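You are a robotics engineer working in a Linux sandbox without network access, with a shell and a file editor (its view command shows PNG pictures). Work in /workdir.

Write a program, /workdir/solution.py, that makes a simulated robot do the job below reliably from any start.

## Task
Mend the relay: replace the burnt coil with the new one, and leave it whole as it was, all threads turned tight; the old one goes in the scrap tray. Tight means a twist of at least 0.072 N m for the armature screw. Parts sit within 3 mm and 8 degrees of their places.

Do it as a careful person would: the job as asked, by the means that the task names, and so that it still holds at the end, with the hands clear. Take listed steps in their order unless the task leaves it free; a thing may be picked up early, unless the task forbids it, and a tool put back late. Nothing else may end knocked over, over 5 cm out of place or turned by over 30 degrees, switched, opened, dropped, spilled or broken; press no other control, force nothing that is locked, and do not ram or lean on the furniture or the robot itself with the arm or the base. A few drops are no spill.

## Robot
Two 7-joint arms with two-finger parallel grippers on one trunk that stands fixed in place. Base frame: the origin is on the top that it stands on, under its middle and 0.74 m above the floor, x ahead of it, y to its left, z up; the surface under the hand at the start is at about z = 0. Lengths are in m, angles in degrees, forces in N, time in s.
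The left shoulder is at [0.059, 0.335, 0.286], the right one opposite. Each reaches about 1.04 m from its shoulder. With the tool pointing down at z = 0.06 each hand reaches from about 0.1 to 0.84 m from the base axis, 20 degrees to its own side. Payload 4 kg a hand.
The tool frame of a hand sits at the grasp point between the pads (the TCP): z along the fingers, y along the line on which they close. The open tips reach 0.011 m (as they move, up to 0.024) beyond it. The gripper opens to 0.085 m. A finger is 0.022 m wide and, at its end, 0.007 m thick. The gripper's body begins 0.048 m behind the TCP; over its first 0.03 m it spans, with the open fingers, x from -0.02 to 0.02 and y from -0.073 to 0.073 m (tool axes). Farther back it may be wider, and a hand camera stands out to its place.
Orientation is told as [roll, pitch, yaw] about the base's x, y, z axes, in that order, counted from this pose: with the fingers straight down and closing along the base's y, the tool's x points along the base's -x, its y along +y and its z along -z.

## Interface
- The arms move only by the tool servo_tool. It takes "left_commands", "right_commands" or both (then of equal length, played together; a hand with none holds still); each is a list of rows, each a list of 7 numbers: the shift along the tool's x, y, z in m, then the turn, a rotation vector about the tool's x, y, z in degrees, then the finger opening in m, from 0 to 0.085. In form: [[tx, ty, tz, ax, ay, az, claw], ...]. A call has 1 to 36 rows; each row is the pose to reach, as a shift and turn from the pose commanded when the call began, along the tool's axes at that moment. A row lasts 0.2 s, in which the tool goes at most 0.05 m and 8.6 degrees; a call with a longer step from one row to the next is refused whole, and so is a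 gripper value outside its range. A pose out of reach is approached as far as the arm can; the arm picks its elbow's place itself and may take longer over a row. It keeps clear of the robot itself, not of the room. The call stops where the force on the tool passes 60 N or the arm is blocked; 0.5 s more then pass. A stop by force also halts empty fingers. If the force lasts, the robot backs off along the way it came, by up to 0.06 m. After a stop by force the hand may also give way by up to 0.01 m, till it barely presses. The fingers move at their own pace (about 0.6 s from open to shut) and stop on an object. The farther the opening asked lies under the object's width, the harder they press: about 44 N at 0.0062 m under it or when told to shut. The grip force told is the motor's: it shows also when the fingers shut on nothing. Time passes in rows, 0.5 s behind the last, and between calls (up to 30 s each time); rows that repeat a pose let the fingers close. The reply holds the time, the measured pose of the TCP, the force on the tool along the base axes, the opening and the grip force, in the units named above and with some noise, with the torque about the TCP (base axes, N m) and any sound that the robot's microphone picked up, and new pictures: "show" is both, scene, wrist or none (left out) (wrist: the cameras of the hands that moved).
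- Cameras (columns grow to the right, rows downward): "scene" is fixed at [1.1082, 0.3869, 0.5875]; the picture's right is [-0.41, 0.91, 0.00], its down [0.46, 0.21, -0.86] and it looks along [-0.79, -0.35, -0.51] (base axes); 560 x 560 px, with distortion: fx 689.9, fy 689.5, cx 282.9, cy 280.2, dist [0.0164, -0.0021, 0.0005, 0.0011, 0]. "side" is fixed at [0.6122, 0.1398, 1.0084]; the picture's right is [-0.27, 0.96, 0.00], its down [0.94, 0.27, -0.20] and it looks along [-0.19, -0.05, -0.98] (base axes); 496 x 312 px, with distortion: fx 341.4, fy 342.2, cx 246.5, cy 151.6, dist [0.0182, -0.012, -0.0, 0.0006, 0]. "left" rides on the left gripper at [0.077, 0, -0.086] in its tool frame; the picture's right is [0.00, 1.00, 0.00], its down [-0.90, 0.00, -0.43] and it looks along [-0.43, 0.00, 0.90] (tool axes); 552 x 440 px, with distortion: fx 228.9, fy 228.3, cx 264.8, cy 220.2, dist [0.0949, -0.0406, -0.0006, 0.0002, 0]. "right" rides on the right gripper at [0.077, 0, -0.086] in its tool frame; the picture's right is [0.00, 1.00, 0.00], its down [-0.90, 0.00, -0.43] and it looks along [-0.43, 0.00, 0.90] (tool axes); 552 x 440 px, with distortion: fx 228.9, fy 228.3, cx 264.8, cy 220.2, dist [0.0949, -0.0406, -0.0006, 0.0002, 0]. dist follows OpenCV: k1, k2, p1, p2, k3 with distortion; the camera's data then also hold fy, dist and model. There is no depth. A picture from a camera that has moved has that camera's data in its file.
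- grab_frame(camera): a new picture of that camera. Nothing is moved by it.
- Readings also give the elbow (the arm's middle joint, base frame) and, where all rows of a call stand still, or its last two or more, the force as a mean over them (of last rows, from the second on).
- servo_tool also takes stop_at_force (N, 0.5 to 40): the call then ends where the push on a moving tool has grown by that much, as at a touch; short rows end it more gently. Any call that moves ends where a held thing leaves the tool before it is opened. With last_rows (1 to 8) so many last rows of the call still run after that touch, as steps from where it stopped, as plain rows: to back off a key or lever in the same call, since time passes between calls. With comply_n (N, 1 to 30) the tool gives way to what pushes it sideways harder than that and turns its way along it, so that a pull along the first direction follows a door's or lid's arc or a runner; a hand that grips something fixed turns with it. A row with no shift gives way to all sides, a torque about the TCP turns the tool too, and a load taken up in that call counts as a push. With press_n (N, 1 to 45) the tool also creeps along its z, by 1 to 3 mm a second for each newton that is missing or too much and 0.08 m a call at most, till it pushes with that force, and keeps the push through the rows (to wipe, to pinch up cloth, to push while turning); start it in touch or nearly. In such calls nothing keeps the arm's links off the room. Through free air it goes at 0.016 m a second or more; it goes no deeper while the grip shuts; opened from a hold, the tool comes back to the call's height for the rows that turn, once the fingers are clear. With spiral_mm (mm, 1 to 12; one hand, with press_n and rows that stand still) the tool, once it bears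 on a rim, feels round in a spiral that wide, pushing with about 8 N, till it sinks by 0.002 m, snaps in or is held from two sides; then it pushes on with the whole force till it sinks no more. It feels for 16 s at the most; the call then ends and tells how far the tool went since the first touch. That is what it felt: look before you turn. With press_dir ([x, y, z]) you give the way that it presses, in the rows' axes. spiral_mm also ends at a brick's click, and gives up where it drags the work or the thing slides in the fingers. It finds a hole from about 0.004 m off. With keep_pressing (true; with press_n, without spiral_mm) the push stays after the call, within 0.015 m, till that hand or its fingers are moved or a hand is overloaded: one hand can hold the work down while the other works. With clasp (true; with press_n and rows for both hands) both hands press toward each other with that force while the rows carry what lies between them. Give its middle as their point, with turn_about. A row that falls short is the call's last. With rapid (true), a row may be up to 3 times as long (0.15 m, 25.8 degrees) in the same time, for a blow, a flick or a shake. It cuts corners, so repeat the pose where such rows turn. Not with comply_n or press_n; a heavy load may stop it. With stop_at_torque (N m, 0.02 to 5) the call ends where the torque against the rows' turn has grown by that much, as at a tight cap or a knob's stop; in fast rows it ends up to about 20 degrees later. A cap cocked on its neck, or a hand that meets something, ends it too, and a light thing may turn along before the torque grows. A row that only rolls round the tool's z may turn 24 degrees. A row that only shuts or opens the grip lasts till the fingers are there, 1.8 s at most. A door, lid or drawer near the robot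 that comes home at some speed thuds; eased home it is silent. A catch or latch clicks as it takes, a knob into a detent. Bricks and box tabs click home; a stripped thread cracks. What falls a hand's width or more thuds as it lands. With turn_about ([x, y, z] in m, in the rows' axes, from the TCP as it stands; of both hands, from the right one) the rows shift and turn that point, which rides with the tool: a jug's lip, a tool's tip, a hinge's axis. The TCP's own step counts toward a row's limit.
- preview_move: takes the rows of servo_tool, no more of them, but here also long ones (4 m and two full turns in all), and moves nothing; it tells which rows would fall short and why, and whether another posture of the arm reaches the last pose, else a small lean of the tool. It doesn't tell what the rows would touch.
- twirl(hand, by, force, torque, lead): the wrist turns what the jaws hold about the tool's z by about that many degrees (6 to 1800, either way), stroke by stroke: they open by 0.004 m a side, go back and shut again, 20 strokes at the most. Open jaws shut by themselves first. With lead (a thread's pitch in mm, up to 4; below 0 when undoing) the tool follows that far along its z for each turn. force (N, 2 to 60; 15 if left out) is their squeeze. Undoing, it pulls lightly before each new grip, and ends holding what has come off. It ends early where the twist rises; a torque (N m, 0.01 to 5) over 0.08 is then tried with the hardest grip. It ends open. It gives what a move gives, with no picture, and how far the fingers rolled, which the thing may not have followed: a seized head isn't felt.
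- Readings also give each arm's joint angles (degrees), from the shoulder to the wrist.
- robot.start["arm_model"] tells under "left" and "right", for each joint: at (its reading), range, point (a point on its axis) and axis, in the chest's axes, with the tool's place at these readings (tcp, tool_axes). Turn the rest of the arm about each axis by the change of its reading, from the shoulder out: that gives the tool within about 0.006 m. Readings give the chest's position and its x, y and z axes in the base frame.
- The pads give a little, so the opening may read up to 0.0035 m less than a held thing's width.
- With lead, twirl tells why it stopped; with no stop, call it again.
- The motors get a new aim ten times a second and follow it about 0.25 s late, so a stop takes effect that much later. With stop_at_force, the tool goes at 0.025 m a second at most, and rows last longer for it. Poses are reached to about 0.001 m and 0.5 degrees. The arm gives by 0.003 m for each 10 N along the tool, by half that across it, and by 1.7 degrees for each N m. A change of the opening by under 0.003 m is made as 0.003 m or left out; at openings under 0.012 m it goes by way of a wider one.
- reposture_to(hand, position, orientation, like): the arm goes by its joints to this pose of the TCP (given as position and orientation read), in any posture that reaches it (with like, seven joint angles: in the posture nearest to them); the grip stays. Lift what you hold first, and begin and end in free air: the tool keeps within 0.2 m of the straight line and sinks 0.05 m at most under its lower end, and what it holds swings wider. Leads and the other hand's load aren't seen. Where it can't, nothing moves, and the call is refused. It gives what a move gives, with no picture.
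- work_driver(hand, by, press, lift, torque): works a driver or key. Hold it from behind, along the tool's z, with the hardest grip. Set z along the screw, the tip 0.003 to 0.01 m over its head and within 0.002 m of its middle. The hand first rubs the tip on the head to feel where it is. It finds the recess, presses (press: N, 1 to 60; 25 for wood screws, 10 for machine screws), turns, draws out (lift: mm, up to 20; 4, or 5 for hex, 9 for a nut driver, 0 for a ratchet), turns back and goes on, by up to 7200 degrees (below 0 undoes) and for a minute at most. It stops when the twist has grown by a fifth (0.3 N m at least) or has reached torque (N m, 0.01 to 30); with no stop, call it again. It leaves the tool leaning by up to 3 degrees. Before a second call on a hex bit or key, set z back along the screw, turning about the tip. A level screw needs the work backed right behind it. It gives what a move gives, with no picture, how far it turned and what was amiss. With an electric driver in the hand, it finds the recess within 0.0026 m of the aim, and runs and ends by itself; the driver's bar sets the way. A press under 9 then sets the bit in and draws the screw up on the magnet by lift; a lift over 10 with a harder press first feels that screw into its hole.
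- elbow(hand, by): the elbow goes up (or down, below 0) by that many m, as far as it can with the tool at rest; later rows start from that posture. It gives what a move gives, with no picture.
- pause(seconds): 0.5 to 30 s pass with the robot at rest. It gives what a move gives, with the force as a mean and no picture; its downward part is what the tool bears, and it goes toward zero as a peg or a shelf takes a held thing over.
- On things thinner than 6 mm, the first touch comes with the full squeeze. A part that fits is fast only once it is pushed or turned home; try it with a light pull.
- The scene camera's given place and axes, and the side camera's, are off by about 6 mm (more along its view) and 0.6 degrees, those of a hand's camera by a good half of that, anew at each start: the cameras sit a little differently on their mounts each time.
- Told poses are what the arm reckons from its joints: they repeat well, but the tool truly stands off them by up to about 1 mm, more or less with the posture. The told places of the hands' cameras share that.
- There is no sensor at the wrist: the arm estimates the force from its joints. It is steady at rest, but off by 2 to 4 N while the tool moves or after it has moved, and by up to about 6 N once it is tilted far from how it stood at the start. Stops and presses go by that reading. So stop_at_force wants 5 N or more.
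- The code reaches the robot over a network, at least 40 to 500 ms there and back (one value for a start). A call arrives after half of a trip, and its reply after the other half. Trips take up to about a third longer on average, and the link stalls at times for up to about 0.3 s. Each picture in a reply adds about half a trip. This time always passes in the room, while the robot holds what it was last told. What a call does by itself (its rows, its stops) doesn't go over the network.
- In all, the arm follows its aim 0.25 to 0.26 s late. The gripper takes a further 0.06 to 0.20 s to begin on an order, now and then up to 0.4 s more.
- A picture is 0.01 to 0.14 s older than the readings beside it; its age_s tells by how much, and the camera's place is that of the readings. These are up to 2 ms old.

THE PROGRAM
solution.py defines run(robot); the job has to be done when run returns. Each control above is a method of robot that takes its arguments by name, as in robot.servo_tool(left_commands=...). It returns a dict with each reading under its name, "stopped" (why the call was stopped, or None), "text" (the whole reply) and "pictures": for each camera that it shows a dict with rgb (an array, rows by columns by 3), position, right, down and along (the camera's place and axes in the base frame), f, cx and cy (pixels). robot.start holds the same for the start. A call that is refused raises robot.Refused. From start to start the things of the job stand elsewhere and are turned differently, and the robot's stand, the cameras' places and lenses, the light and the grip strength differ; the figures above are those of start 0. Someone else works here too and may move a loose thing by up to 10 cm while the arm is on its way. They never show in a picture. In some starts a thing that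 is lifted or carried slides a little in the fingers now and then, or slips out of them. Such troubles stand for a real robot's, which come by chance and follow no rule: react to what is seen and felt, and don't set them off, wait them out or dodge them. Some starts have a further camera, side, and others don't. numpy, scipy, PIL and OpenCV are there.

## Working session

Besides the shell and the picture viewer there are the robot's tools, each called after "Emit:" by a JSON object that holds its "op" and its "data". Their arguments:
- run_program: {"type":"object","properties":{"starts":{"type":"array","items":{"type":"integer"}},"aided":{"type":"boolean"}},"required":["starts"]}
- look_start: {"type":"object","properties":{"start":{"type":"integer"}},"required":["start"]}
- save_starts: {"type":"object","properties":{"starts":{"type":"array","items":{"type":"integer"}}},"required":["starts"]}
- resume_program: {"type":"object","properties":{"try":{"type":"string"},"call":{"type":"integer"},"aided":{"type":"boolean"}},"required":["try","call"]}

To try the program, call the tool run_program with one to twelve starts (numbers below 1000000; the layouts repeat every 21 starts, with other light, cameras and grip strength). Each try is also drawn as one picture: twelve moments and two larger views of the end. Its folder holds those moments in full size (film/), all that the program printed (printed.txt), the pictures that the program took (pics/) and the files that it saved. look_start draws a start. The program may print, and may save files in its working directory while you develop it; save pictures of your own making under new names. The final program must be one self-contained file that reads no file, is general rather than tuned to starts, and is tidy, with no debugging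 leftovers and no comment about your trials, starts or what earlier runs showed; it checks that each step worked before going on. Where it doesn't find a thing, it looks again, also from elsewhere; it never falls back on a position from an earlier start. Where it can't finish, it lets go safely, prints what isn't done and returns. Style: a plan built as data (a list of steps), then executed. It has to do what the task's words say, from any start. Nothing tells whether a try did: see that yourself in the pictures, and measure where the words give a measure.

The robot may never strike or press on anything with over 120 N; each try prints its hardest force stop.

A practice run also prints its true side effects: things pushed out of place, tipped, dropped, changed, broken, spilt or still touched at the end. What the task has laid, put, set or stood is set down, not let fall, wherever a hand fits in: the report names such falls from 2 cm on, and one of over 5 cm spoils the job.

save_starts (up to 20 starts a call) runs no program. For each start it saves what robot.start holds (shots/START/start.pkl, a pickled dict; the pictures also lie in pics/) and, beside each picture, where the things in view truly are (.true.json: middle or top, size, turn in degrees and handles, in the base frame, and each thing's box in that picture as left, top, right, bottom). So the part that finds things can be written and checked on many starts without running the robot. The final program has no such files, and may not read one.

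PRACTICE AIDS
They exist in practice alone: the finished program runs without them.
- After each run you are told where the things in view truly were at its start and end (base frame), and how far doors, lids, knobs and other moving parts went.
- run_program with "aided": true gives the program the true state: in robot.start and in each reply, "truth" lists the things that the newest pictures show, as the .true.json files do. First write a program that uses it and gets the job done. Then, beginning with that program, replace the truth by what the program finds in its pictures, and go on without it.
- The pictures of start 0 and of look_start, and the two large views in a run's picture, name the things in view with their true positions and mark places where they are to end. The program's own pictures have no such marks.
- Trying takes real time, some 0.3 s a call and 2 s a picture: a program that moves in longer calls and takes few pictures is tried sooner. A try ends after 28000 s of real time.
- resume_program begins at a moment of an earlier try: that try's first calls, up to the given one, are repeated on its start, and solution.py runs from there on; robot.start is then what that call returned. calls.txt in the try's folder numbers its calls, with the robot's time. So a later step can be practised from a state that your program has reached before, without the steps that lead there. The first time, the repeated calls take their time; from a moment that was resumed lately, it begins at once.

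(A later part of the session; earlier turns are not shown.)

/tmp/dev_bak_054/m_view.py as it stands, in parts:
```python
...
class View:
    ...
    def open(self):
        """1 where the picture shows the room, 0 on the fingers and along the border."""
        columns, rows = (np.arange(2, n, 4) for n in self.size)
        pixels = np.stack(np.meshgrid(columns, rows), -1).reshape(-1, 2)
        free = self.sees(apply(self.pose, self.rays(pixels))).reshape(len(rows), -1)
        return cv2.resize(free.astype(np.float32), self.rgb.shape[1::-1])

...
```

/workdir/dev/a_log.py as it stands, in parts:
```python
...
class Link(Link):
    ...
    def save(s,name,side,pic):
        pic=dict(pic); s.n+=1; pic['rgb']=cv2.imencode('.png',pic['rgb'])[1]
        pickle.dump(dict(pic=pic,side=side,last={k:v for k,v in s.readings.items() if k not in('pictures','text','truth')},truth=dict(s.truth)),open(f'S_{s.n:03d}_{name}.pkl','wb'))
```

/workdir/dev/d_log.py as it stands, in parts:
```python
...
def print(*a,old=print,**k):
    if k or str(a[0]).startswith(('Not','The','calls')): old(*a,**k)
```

View /tmp/m.png

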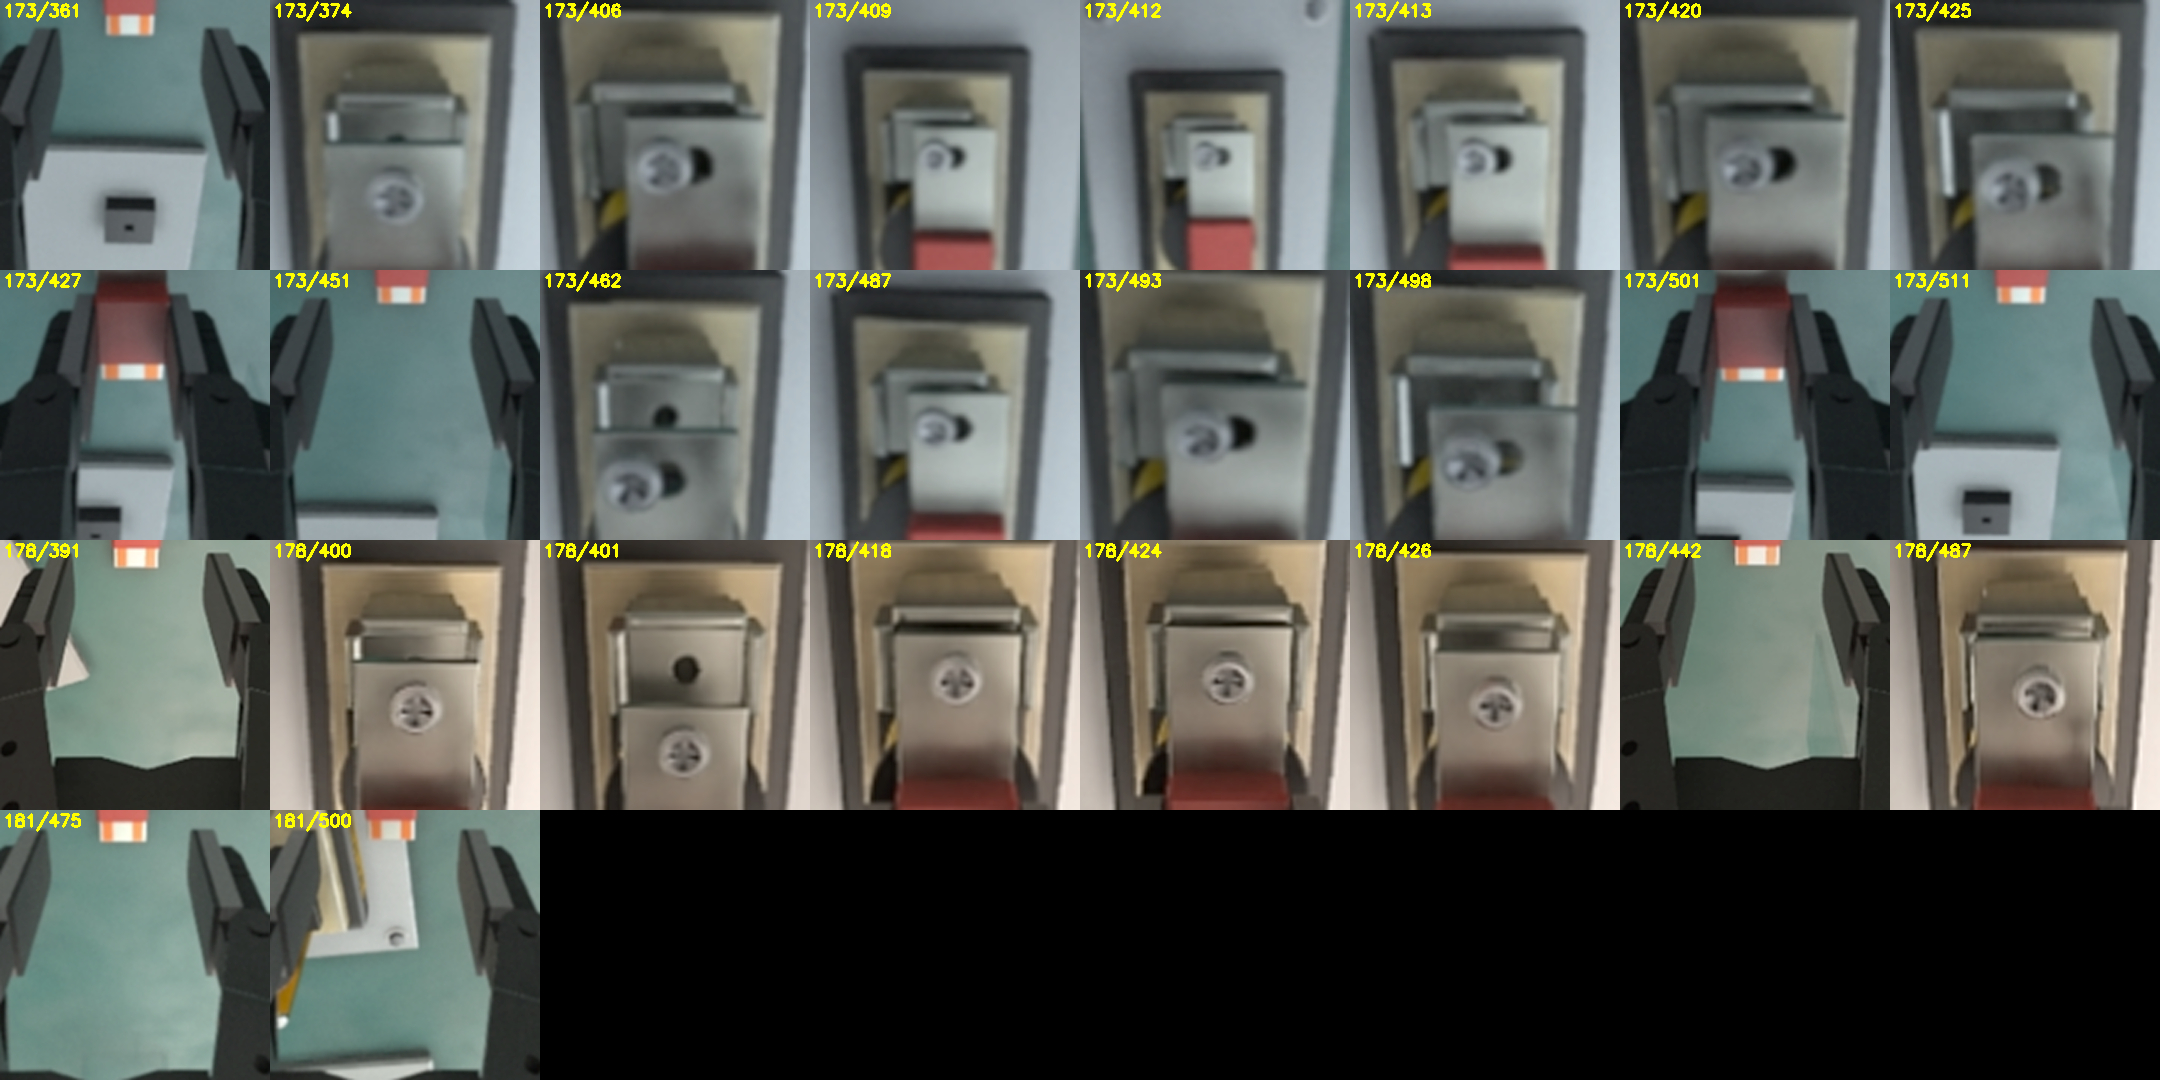

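```bash
cd /workdir; ls; cmp solution.py dev/clean_v4.py && echo same; wc -l solution.py
```

```text
__pycache__
crop.py
dev
lg
m.png
m1.png
mk
mkm
mkx
montage.py
pics
py
runs
shots
solution.py
st
start0
sub.py
t1.py
t10.py
t2.py
t3.py
t4.py
t5.py
t6.py
t7.py
t8.py
t9.py
same
2312 solution.py
```

Emit:
{"op": "run_program", "data": {"starts": [182,183,184,185,186,187]}}

```text
start 182: the program ran to its end; ended at 1456 s after 580 calls; force stops 0; side effects: none; picture: runs/089_start182/film.png
truly, at the start (base frame, m): coil middle [0.624, 0.076, 0.021], turned 51.0 degrees; relay armature middle [0.502, 0.07, 0.084], turned -180.0 degrees; armature screw middle [0.475, 0.07, 0.077], turned -180.0 degrees; relay cover middle [0.5, 0.07, 0.06], turned -180.0 degrees; burnt coil middle [0.506, 0.07, 0.053], turned -180.0 degrees; scrap tray top [0.288, -0.022, 0.004], turned -164.0 degrees; leaflet middle [0.458, -0.234, 0.133], turned -175.0 degrees; scrap tray middle [0.288, -0.022, 0.015], turned -164.0 degrees
truly, at the end (base frame, m): coil middle [0.506, 0.07, 0.053], turned 0.0 degrees; relay armature middle [0.502, 0.07, 0.084], turned -180.0 degrees; armature screw middle [0.475, 0.07, 0.077], turned -69.0 degrees; relay cover middle [0.5, 0.07, 0.06], turned -180.0 degrees; burnt coil middle [0.303, -0.019, 0.025], turned -164.0 degrees; scrap tray top [0.288, -0.022, 0.004], turned -164.0 degrees; leaflet middle [0.458, -0.234, 0.133], turned -175.0 degrees
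The relay is mended.

start 183: the program ran to its end; ended at 1829 s after 703 calls; force stops 0; side effects: none; picture: runs/089_start183/film.png
truly, at the start (base frame, m): coil middle [0.794, 0.161, 0.029], turned -53.0 degrees; relay armature middle [0.502, 0.12, 0.084], turned -180.0 degrees; armature screw middle [0.475, 0.12, 0.077], turned -180.0 degrees; relay cover middle [0.5, 0.12, 0.06], turned -180.0 degrees; burnt coil middle [0.506, 0.12, 0.053], turned -180.0 degrees; scrap tray top [0.325, 0.039, 0.004], turned -172.0 degrees; leaflet middle [0.447, -0.178, 0.133], turned 176.0 degrees; scrap tray middle [0.325, 0.039, 0.015], turned -172.0 degrees; cross screwdriver middle [0.294, 0.24, 0.015], turned -35.0 degrees
truly, at the end (base frame, m): coil middle [0.506, 0.12, 0.053], turned 0.0 degrees; relay armature middle [0.502, 0.12, 0.083], turned -180.0 degrees; armature screw middle [0.475, 0.12, 0.077], turned -71.0 degrees; relay cover middle [0.5, 0.12, 0.06], turned 180.0 degrees; burnt coil middle [0.339, 0.04, 0.025], turned -172.0 degrees; scrap tray top [0.325, 0.039, 0.004], turned -172.0 degrees; leaflet middle [0.447, -0.178, 0.133], turned 176.0 degrees; cross screwdriver middle [0.293, 0.242, 0.008], turned -35.0 degrees
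tighten the armature screw: the driver slipped from the right hand
tighten the armature screw: the driver slipped from the right hand
The relay is mended.

start 184: the program ran to its end; ended at 1660 s after 668 calls; force stops 0; side effects: none; picture: runs/089_start184/film.png
truly, at the start (base frame, m): coil middle [0.926, 0.057, 0.021], turned -133.0 degrees; relay armature middle [0.502, 0.07, 0.084], turned 180.0 degrees; armature screw middle [0.475, 0.07, 0.077], turned 180.0 degrees; relay cover middle [0.5, 0.07, 0.06], turned 180.0 degrees; burnt coil middle [0.506, 0.07, 0.053], turned 180.0 degrees; scrap tray top [0.256, -0.057, 0.004], turned 175.0 degrees; leaflet middle [0.538, -0.247, 0.133], turned 176.0 degrees; scrap tray middle [0.256, -0.057, 0.015], turned 175.0 degrees; cross screwdriver middle [0.167, 0.162, 0.015], turned -10.0 degrees
truly, at the end (base frame, m): coil middle [0.506, 0.07, 0.053], turned 1.0 degrees; relay armature middle [0.502, 0.07, 0.084], turned 180.0 degrees; armature screw middle [0.475, 0.07, 0.077], turned 113.0 degrees; relay cover middle [0.5, 0.07, 0.06], turned -180.0 degrees; burnt coil middle [0.272, -0.058, 0.025], turned 175.0 degrees; scrap tray top [0.256, -0.057, 0.004], turned 175.0 degrees; leaflet middle [0.538, -0.247, 0.133], turned 176.0 degrees
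put the screwdriver back again: the driver slipped from the left hand
The relay is mended.

start 185: the program ran to its end; ended at 1852 s after 802 calls; force stops 0; side effects: none; picture: runs/089_start185/film.png
truly, at the start (base frame, m): coil middle [0.812, 0.109, 0.024], turned -123.0 degrees; relay armature middle [0.402, 0.07, 0.084], turned 180.0 degrees; armature screw middle [0.375, 0.07, 0.077], turned 180.0 degrees; relay cover middle [0.4, 0.07, 0.06], turned 180.0 degrees; burnt coil middle [0.406, 0.07, 0.053], turned 180.0 degrees; scrap tray top [0.178, -0.119, 0.004], turned -178.0 degrees; leaflet middle [0.533, -0.209, 0.133], turned -178.0 degrees; scrap tray middle [0.178, -0.119, 0.015], turned -178.0 degrees; kitting board middle [0.72, 0.149, 0.008], turned 151.0 degrees
truly, at the end (base frame, m): coil middle [0.406, 0.07, 0.053], turned 180.0 degrees; relay armature middle [0.403, 0.07, 0.084], turned -180.0 degrees; armature screw middle [0.375, 0.07, 0.077], turned 111.0 degrees; relay cover middle [0.4, 0.07, 0.06], turned 180.0 degrees; burnt coil middle [0.192, -0.119, 0.025], turned -178.0 degrees; scrap tray top [0.178, -0.119, 0.004], turned -178.0 degrees; leaflet middle [0.533, -0.209, 0.133], turned -178.0 degrees
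put the armature on: the armature does not lie on its posts with the screw standing in its hole
put the armature on: the armature does not lie on its posts with the screw standing in its hole
put the armature on: the armature does not lie on its posts with the screw standing in its hole
put the armature on: the armature does not lie on its posts with the screw standing in its hole
The relay is mended.

start 186: the program ran to its end; ended at 1508 s after 631 calls; force stops 0; side effects: none; picture: runs/089_start186/film.png
truly, at the start (base frame, m): coil middle [0.826, 0.061, 0.029], turned -95.0 degrees; relay armature middle [0.552, 0.07, 0.084], turned -180.0 degrees; armature screw middle [0.525, 0.07, 0.077], turned -180.0 degrees; relay cover middle [0.55, 0.07, 0.06], turned -180.0 degrees; burnt coil middle [0.556, 0.07, 0.053], turned -180.0 degrees; scrap tray top [0.219, 0.009, 0.004], turned 174.0 degrees; leaflet middle [0.451, -0.199, 0.133], turned 179.0 degrees; cross screwdriver middle [0.289, 0.162, 0.015], turned -17.0 degrees; scrap tray middle [0.219, 0.009, 0.015], turned 174.0 degrees
truly, at the end (base frame, m): coil middle [0.556, 0.07, 0.053], turned -180.0 degrees; relay armature middle [0.552, 0.07, 0.084], turned -180.0 degrees; armature screw middle [0.525, 0.07, 0.077], turned 121.0 degrees; relay cover middle [0.55, 0.07, 0.06], turned -180.0 degrees; burnt coil middle [0.233, 0.008, 0.025], turned 174.0 degrees; scrap tray top [0.219, 0.009, 0.004], turned 174.0 degrees; leaflet middle [0.451, -0.199, 0.133], turned 179.0 degrees; cross screwdriver middle [0.287, 0.164, 0.015], turned -17.0 degrees
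The relay is mended.

start 187: the program ran to its end; ended at 1693 s after 644 calls; force stops 0; side effects: none; picture: runs/089_start187/film.png
truly, at the start (base frame, m): coil middle [0.813, 0.035, 0.029], turned 101.0 degrees; relay armature middle [0.502, 0.07, 0.084], turned 180.0 degrees; armature screw middle [0.475, 0.07, 0.077], turned 180.0 degrees; relay cover middle [0.5, 0.07, 0.06], turned 180.0 degrees; burnt coil middle [0.506, 0.07, 0.053], turned 180.0 degrees; scrap tray top [0.254, 0.007, 0.004], turned -172.0 degrees; leaflet middle [0.483, -0.224, 0.133], turned -179.0 degrees; scrap tray middle [0.254, 0.007, 0.015], turned -172.0 degrees; cross screwdriver middle [0.217, 0.191, 0.015], turned 30.0 degrees; kitting board middle [0.715, 0.038, 0.008], turned 164.0 degrees
truly, at the end (base frame, m): coil middle [0.506, 0.07, 0.053], turned 0.0 degrees; relay armature middle [0.502, 0.07, 0.083], turned 180.0 degrees; armature screw middle [0.475, 0.07, 0.077], turned 109.0 degrees; relay cover middle [0.5, 0.07, 0.06], turned 180.0 degrees; burnt coil middle [0.268, 0.01, 0.025], turned -172.0 degrees; scrap tray top [0.254, 0.007, 0.004], turned -172.0 degrees; leaflet middle [0.483, -0.224, 0.133], turned -179.0 degrees
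put the screwdriver back: the driver slipped from the right hand
The relay is mended.
```

```bash
cd /workdir; python3 -c "
from PIL import Image
ims=[Image.open(f'runs/089_start{s}/film.png') for s in range(182,188)]
print([i.size for i in ims])
"; ls runs/089_start182/film
```

```text
[(1280, 1000), (1280, 1000), (1280, 1000), (1280, 1000), (1280, 1000), (1280, 1000)]
00_0s.png
01_70s.png
02_125s.png
03_194s.png
04_276s.png
05_346s.png
06_488s.png
07_604s.png
08_828s.png
09_1138s.png
10_1264s.png
11_1456s.png
```

View /workdir/runs/089_start183/film.png

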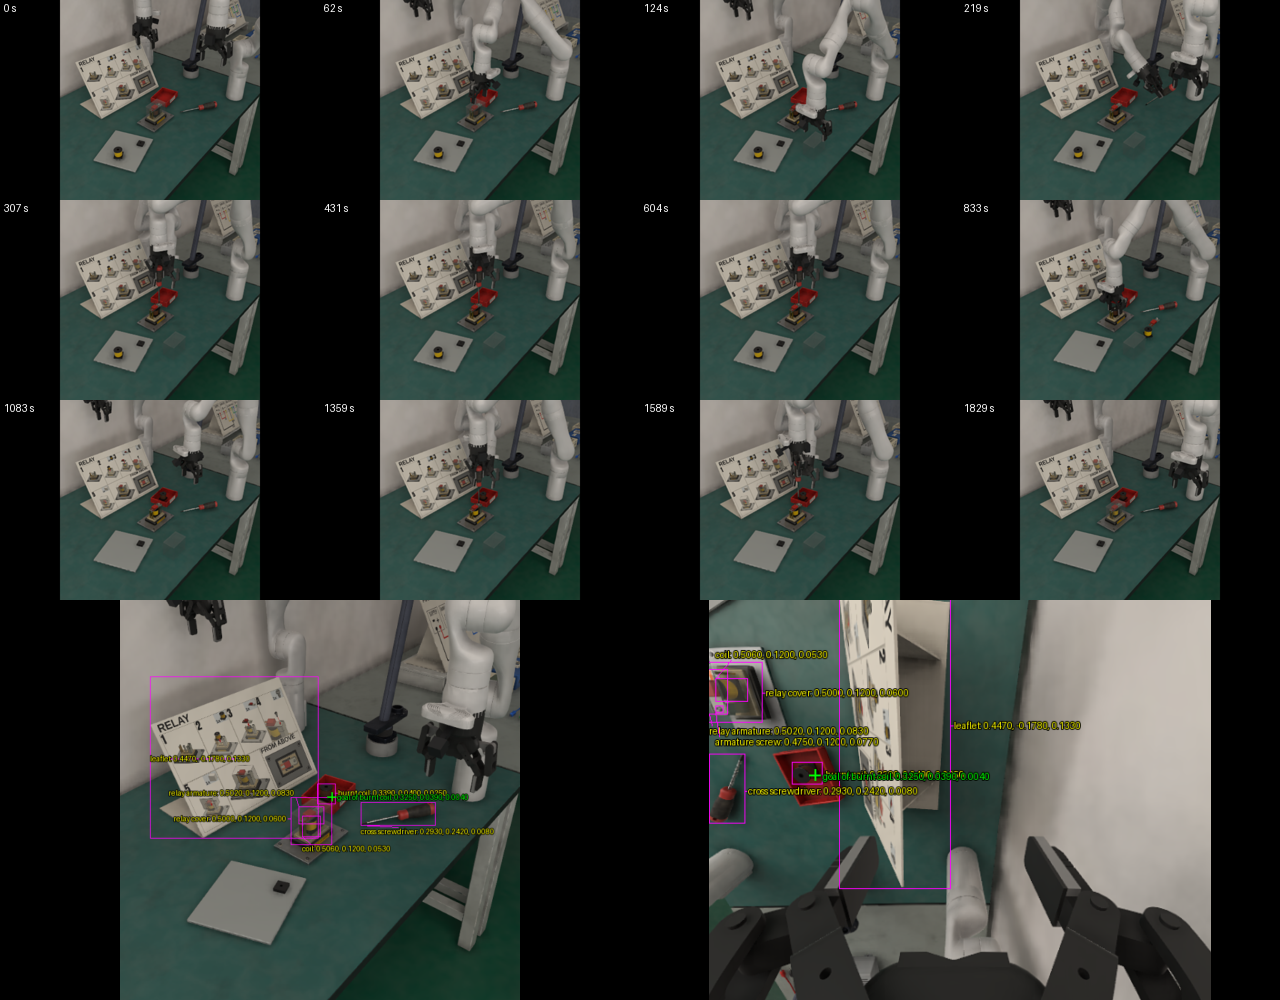

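```bash
cd /workdir; python3 -c "
from PIL import Image, ImageDraw
import glob
S=[182,184,185,186,187]
W=400
m=Image.new('RGB',(W*5,W*2))
for i,s in enumerate(S):
    f=sorted(glob.glob(f'runs/089_start{s}/film/*.png'))
    for r,p in enumerate((f[0],f[-1])):
        im=Image.open(p).convert('RGB').resize((W,W)); ImageDraw.Draw(im).text((4,4),f'{s} {p.split(\"/\")[-1]}',fill=(255,255,0))
        m.paste(im,(i*W,r*W))
m.save('ends_089.png')
"; grep -n "open(\|imwrite\|\.save(\|truth\|pickle" solution.py | head; cmp solution.py dev/clean_v4.py && echo same
```

```text
same
```

View /workdir/ends_089.png

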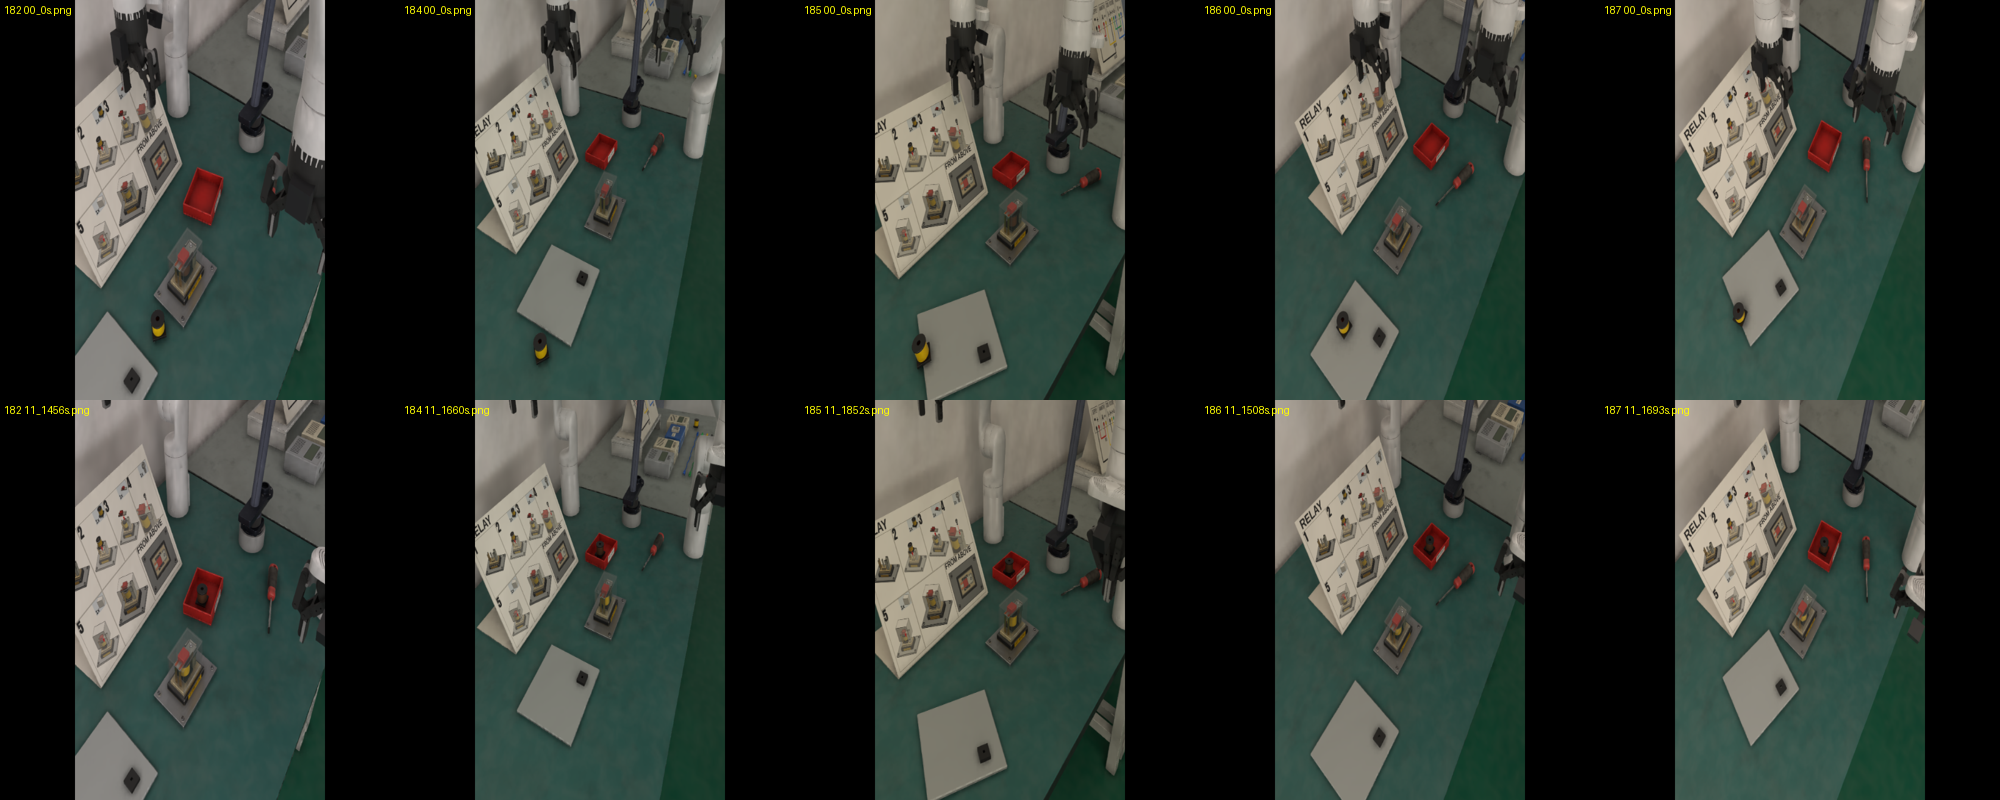

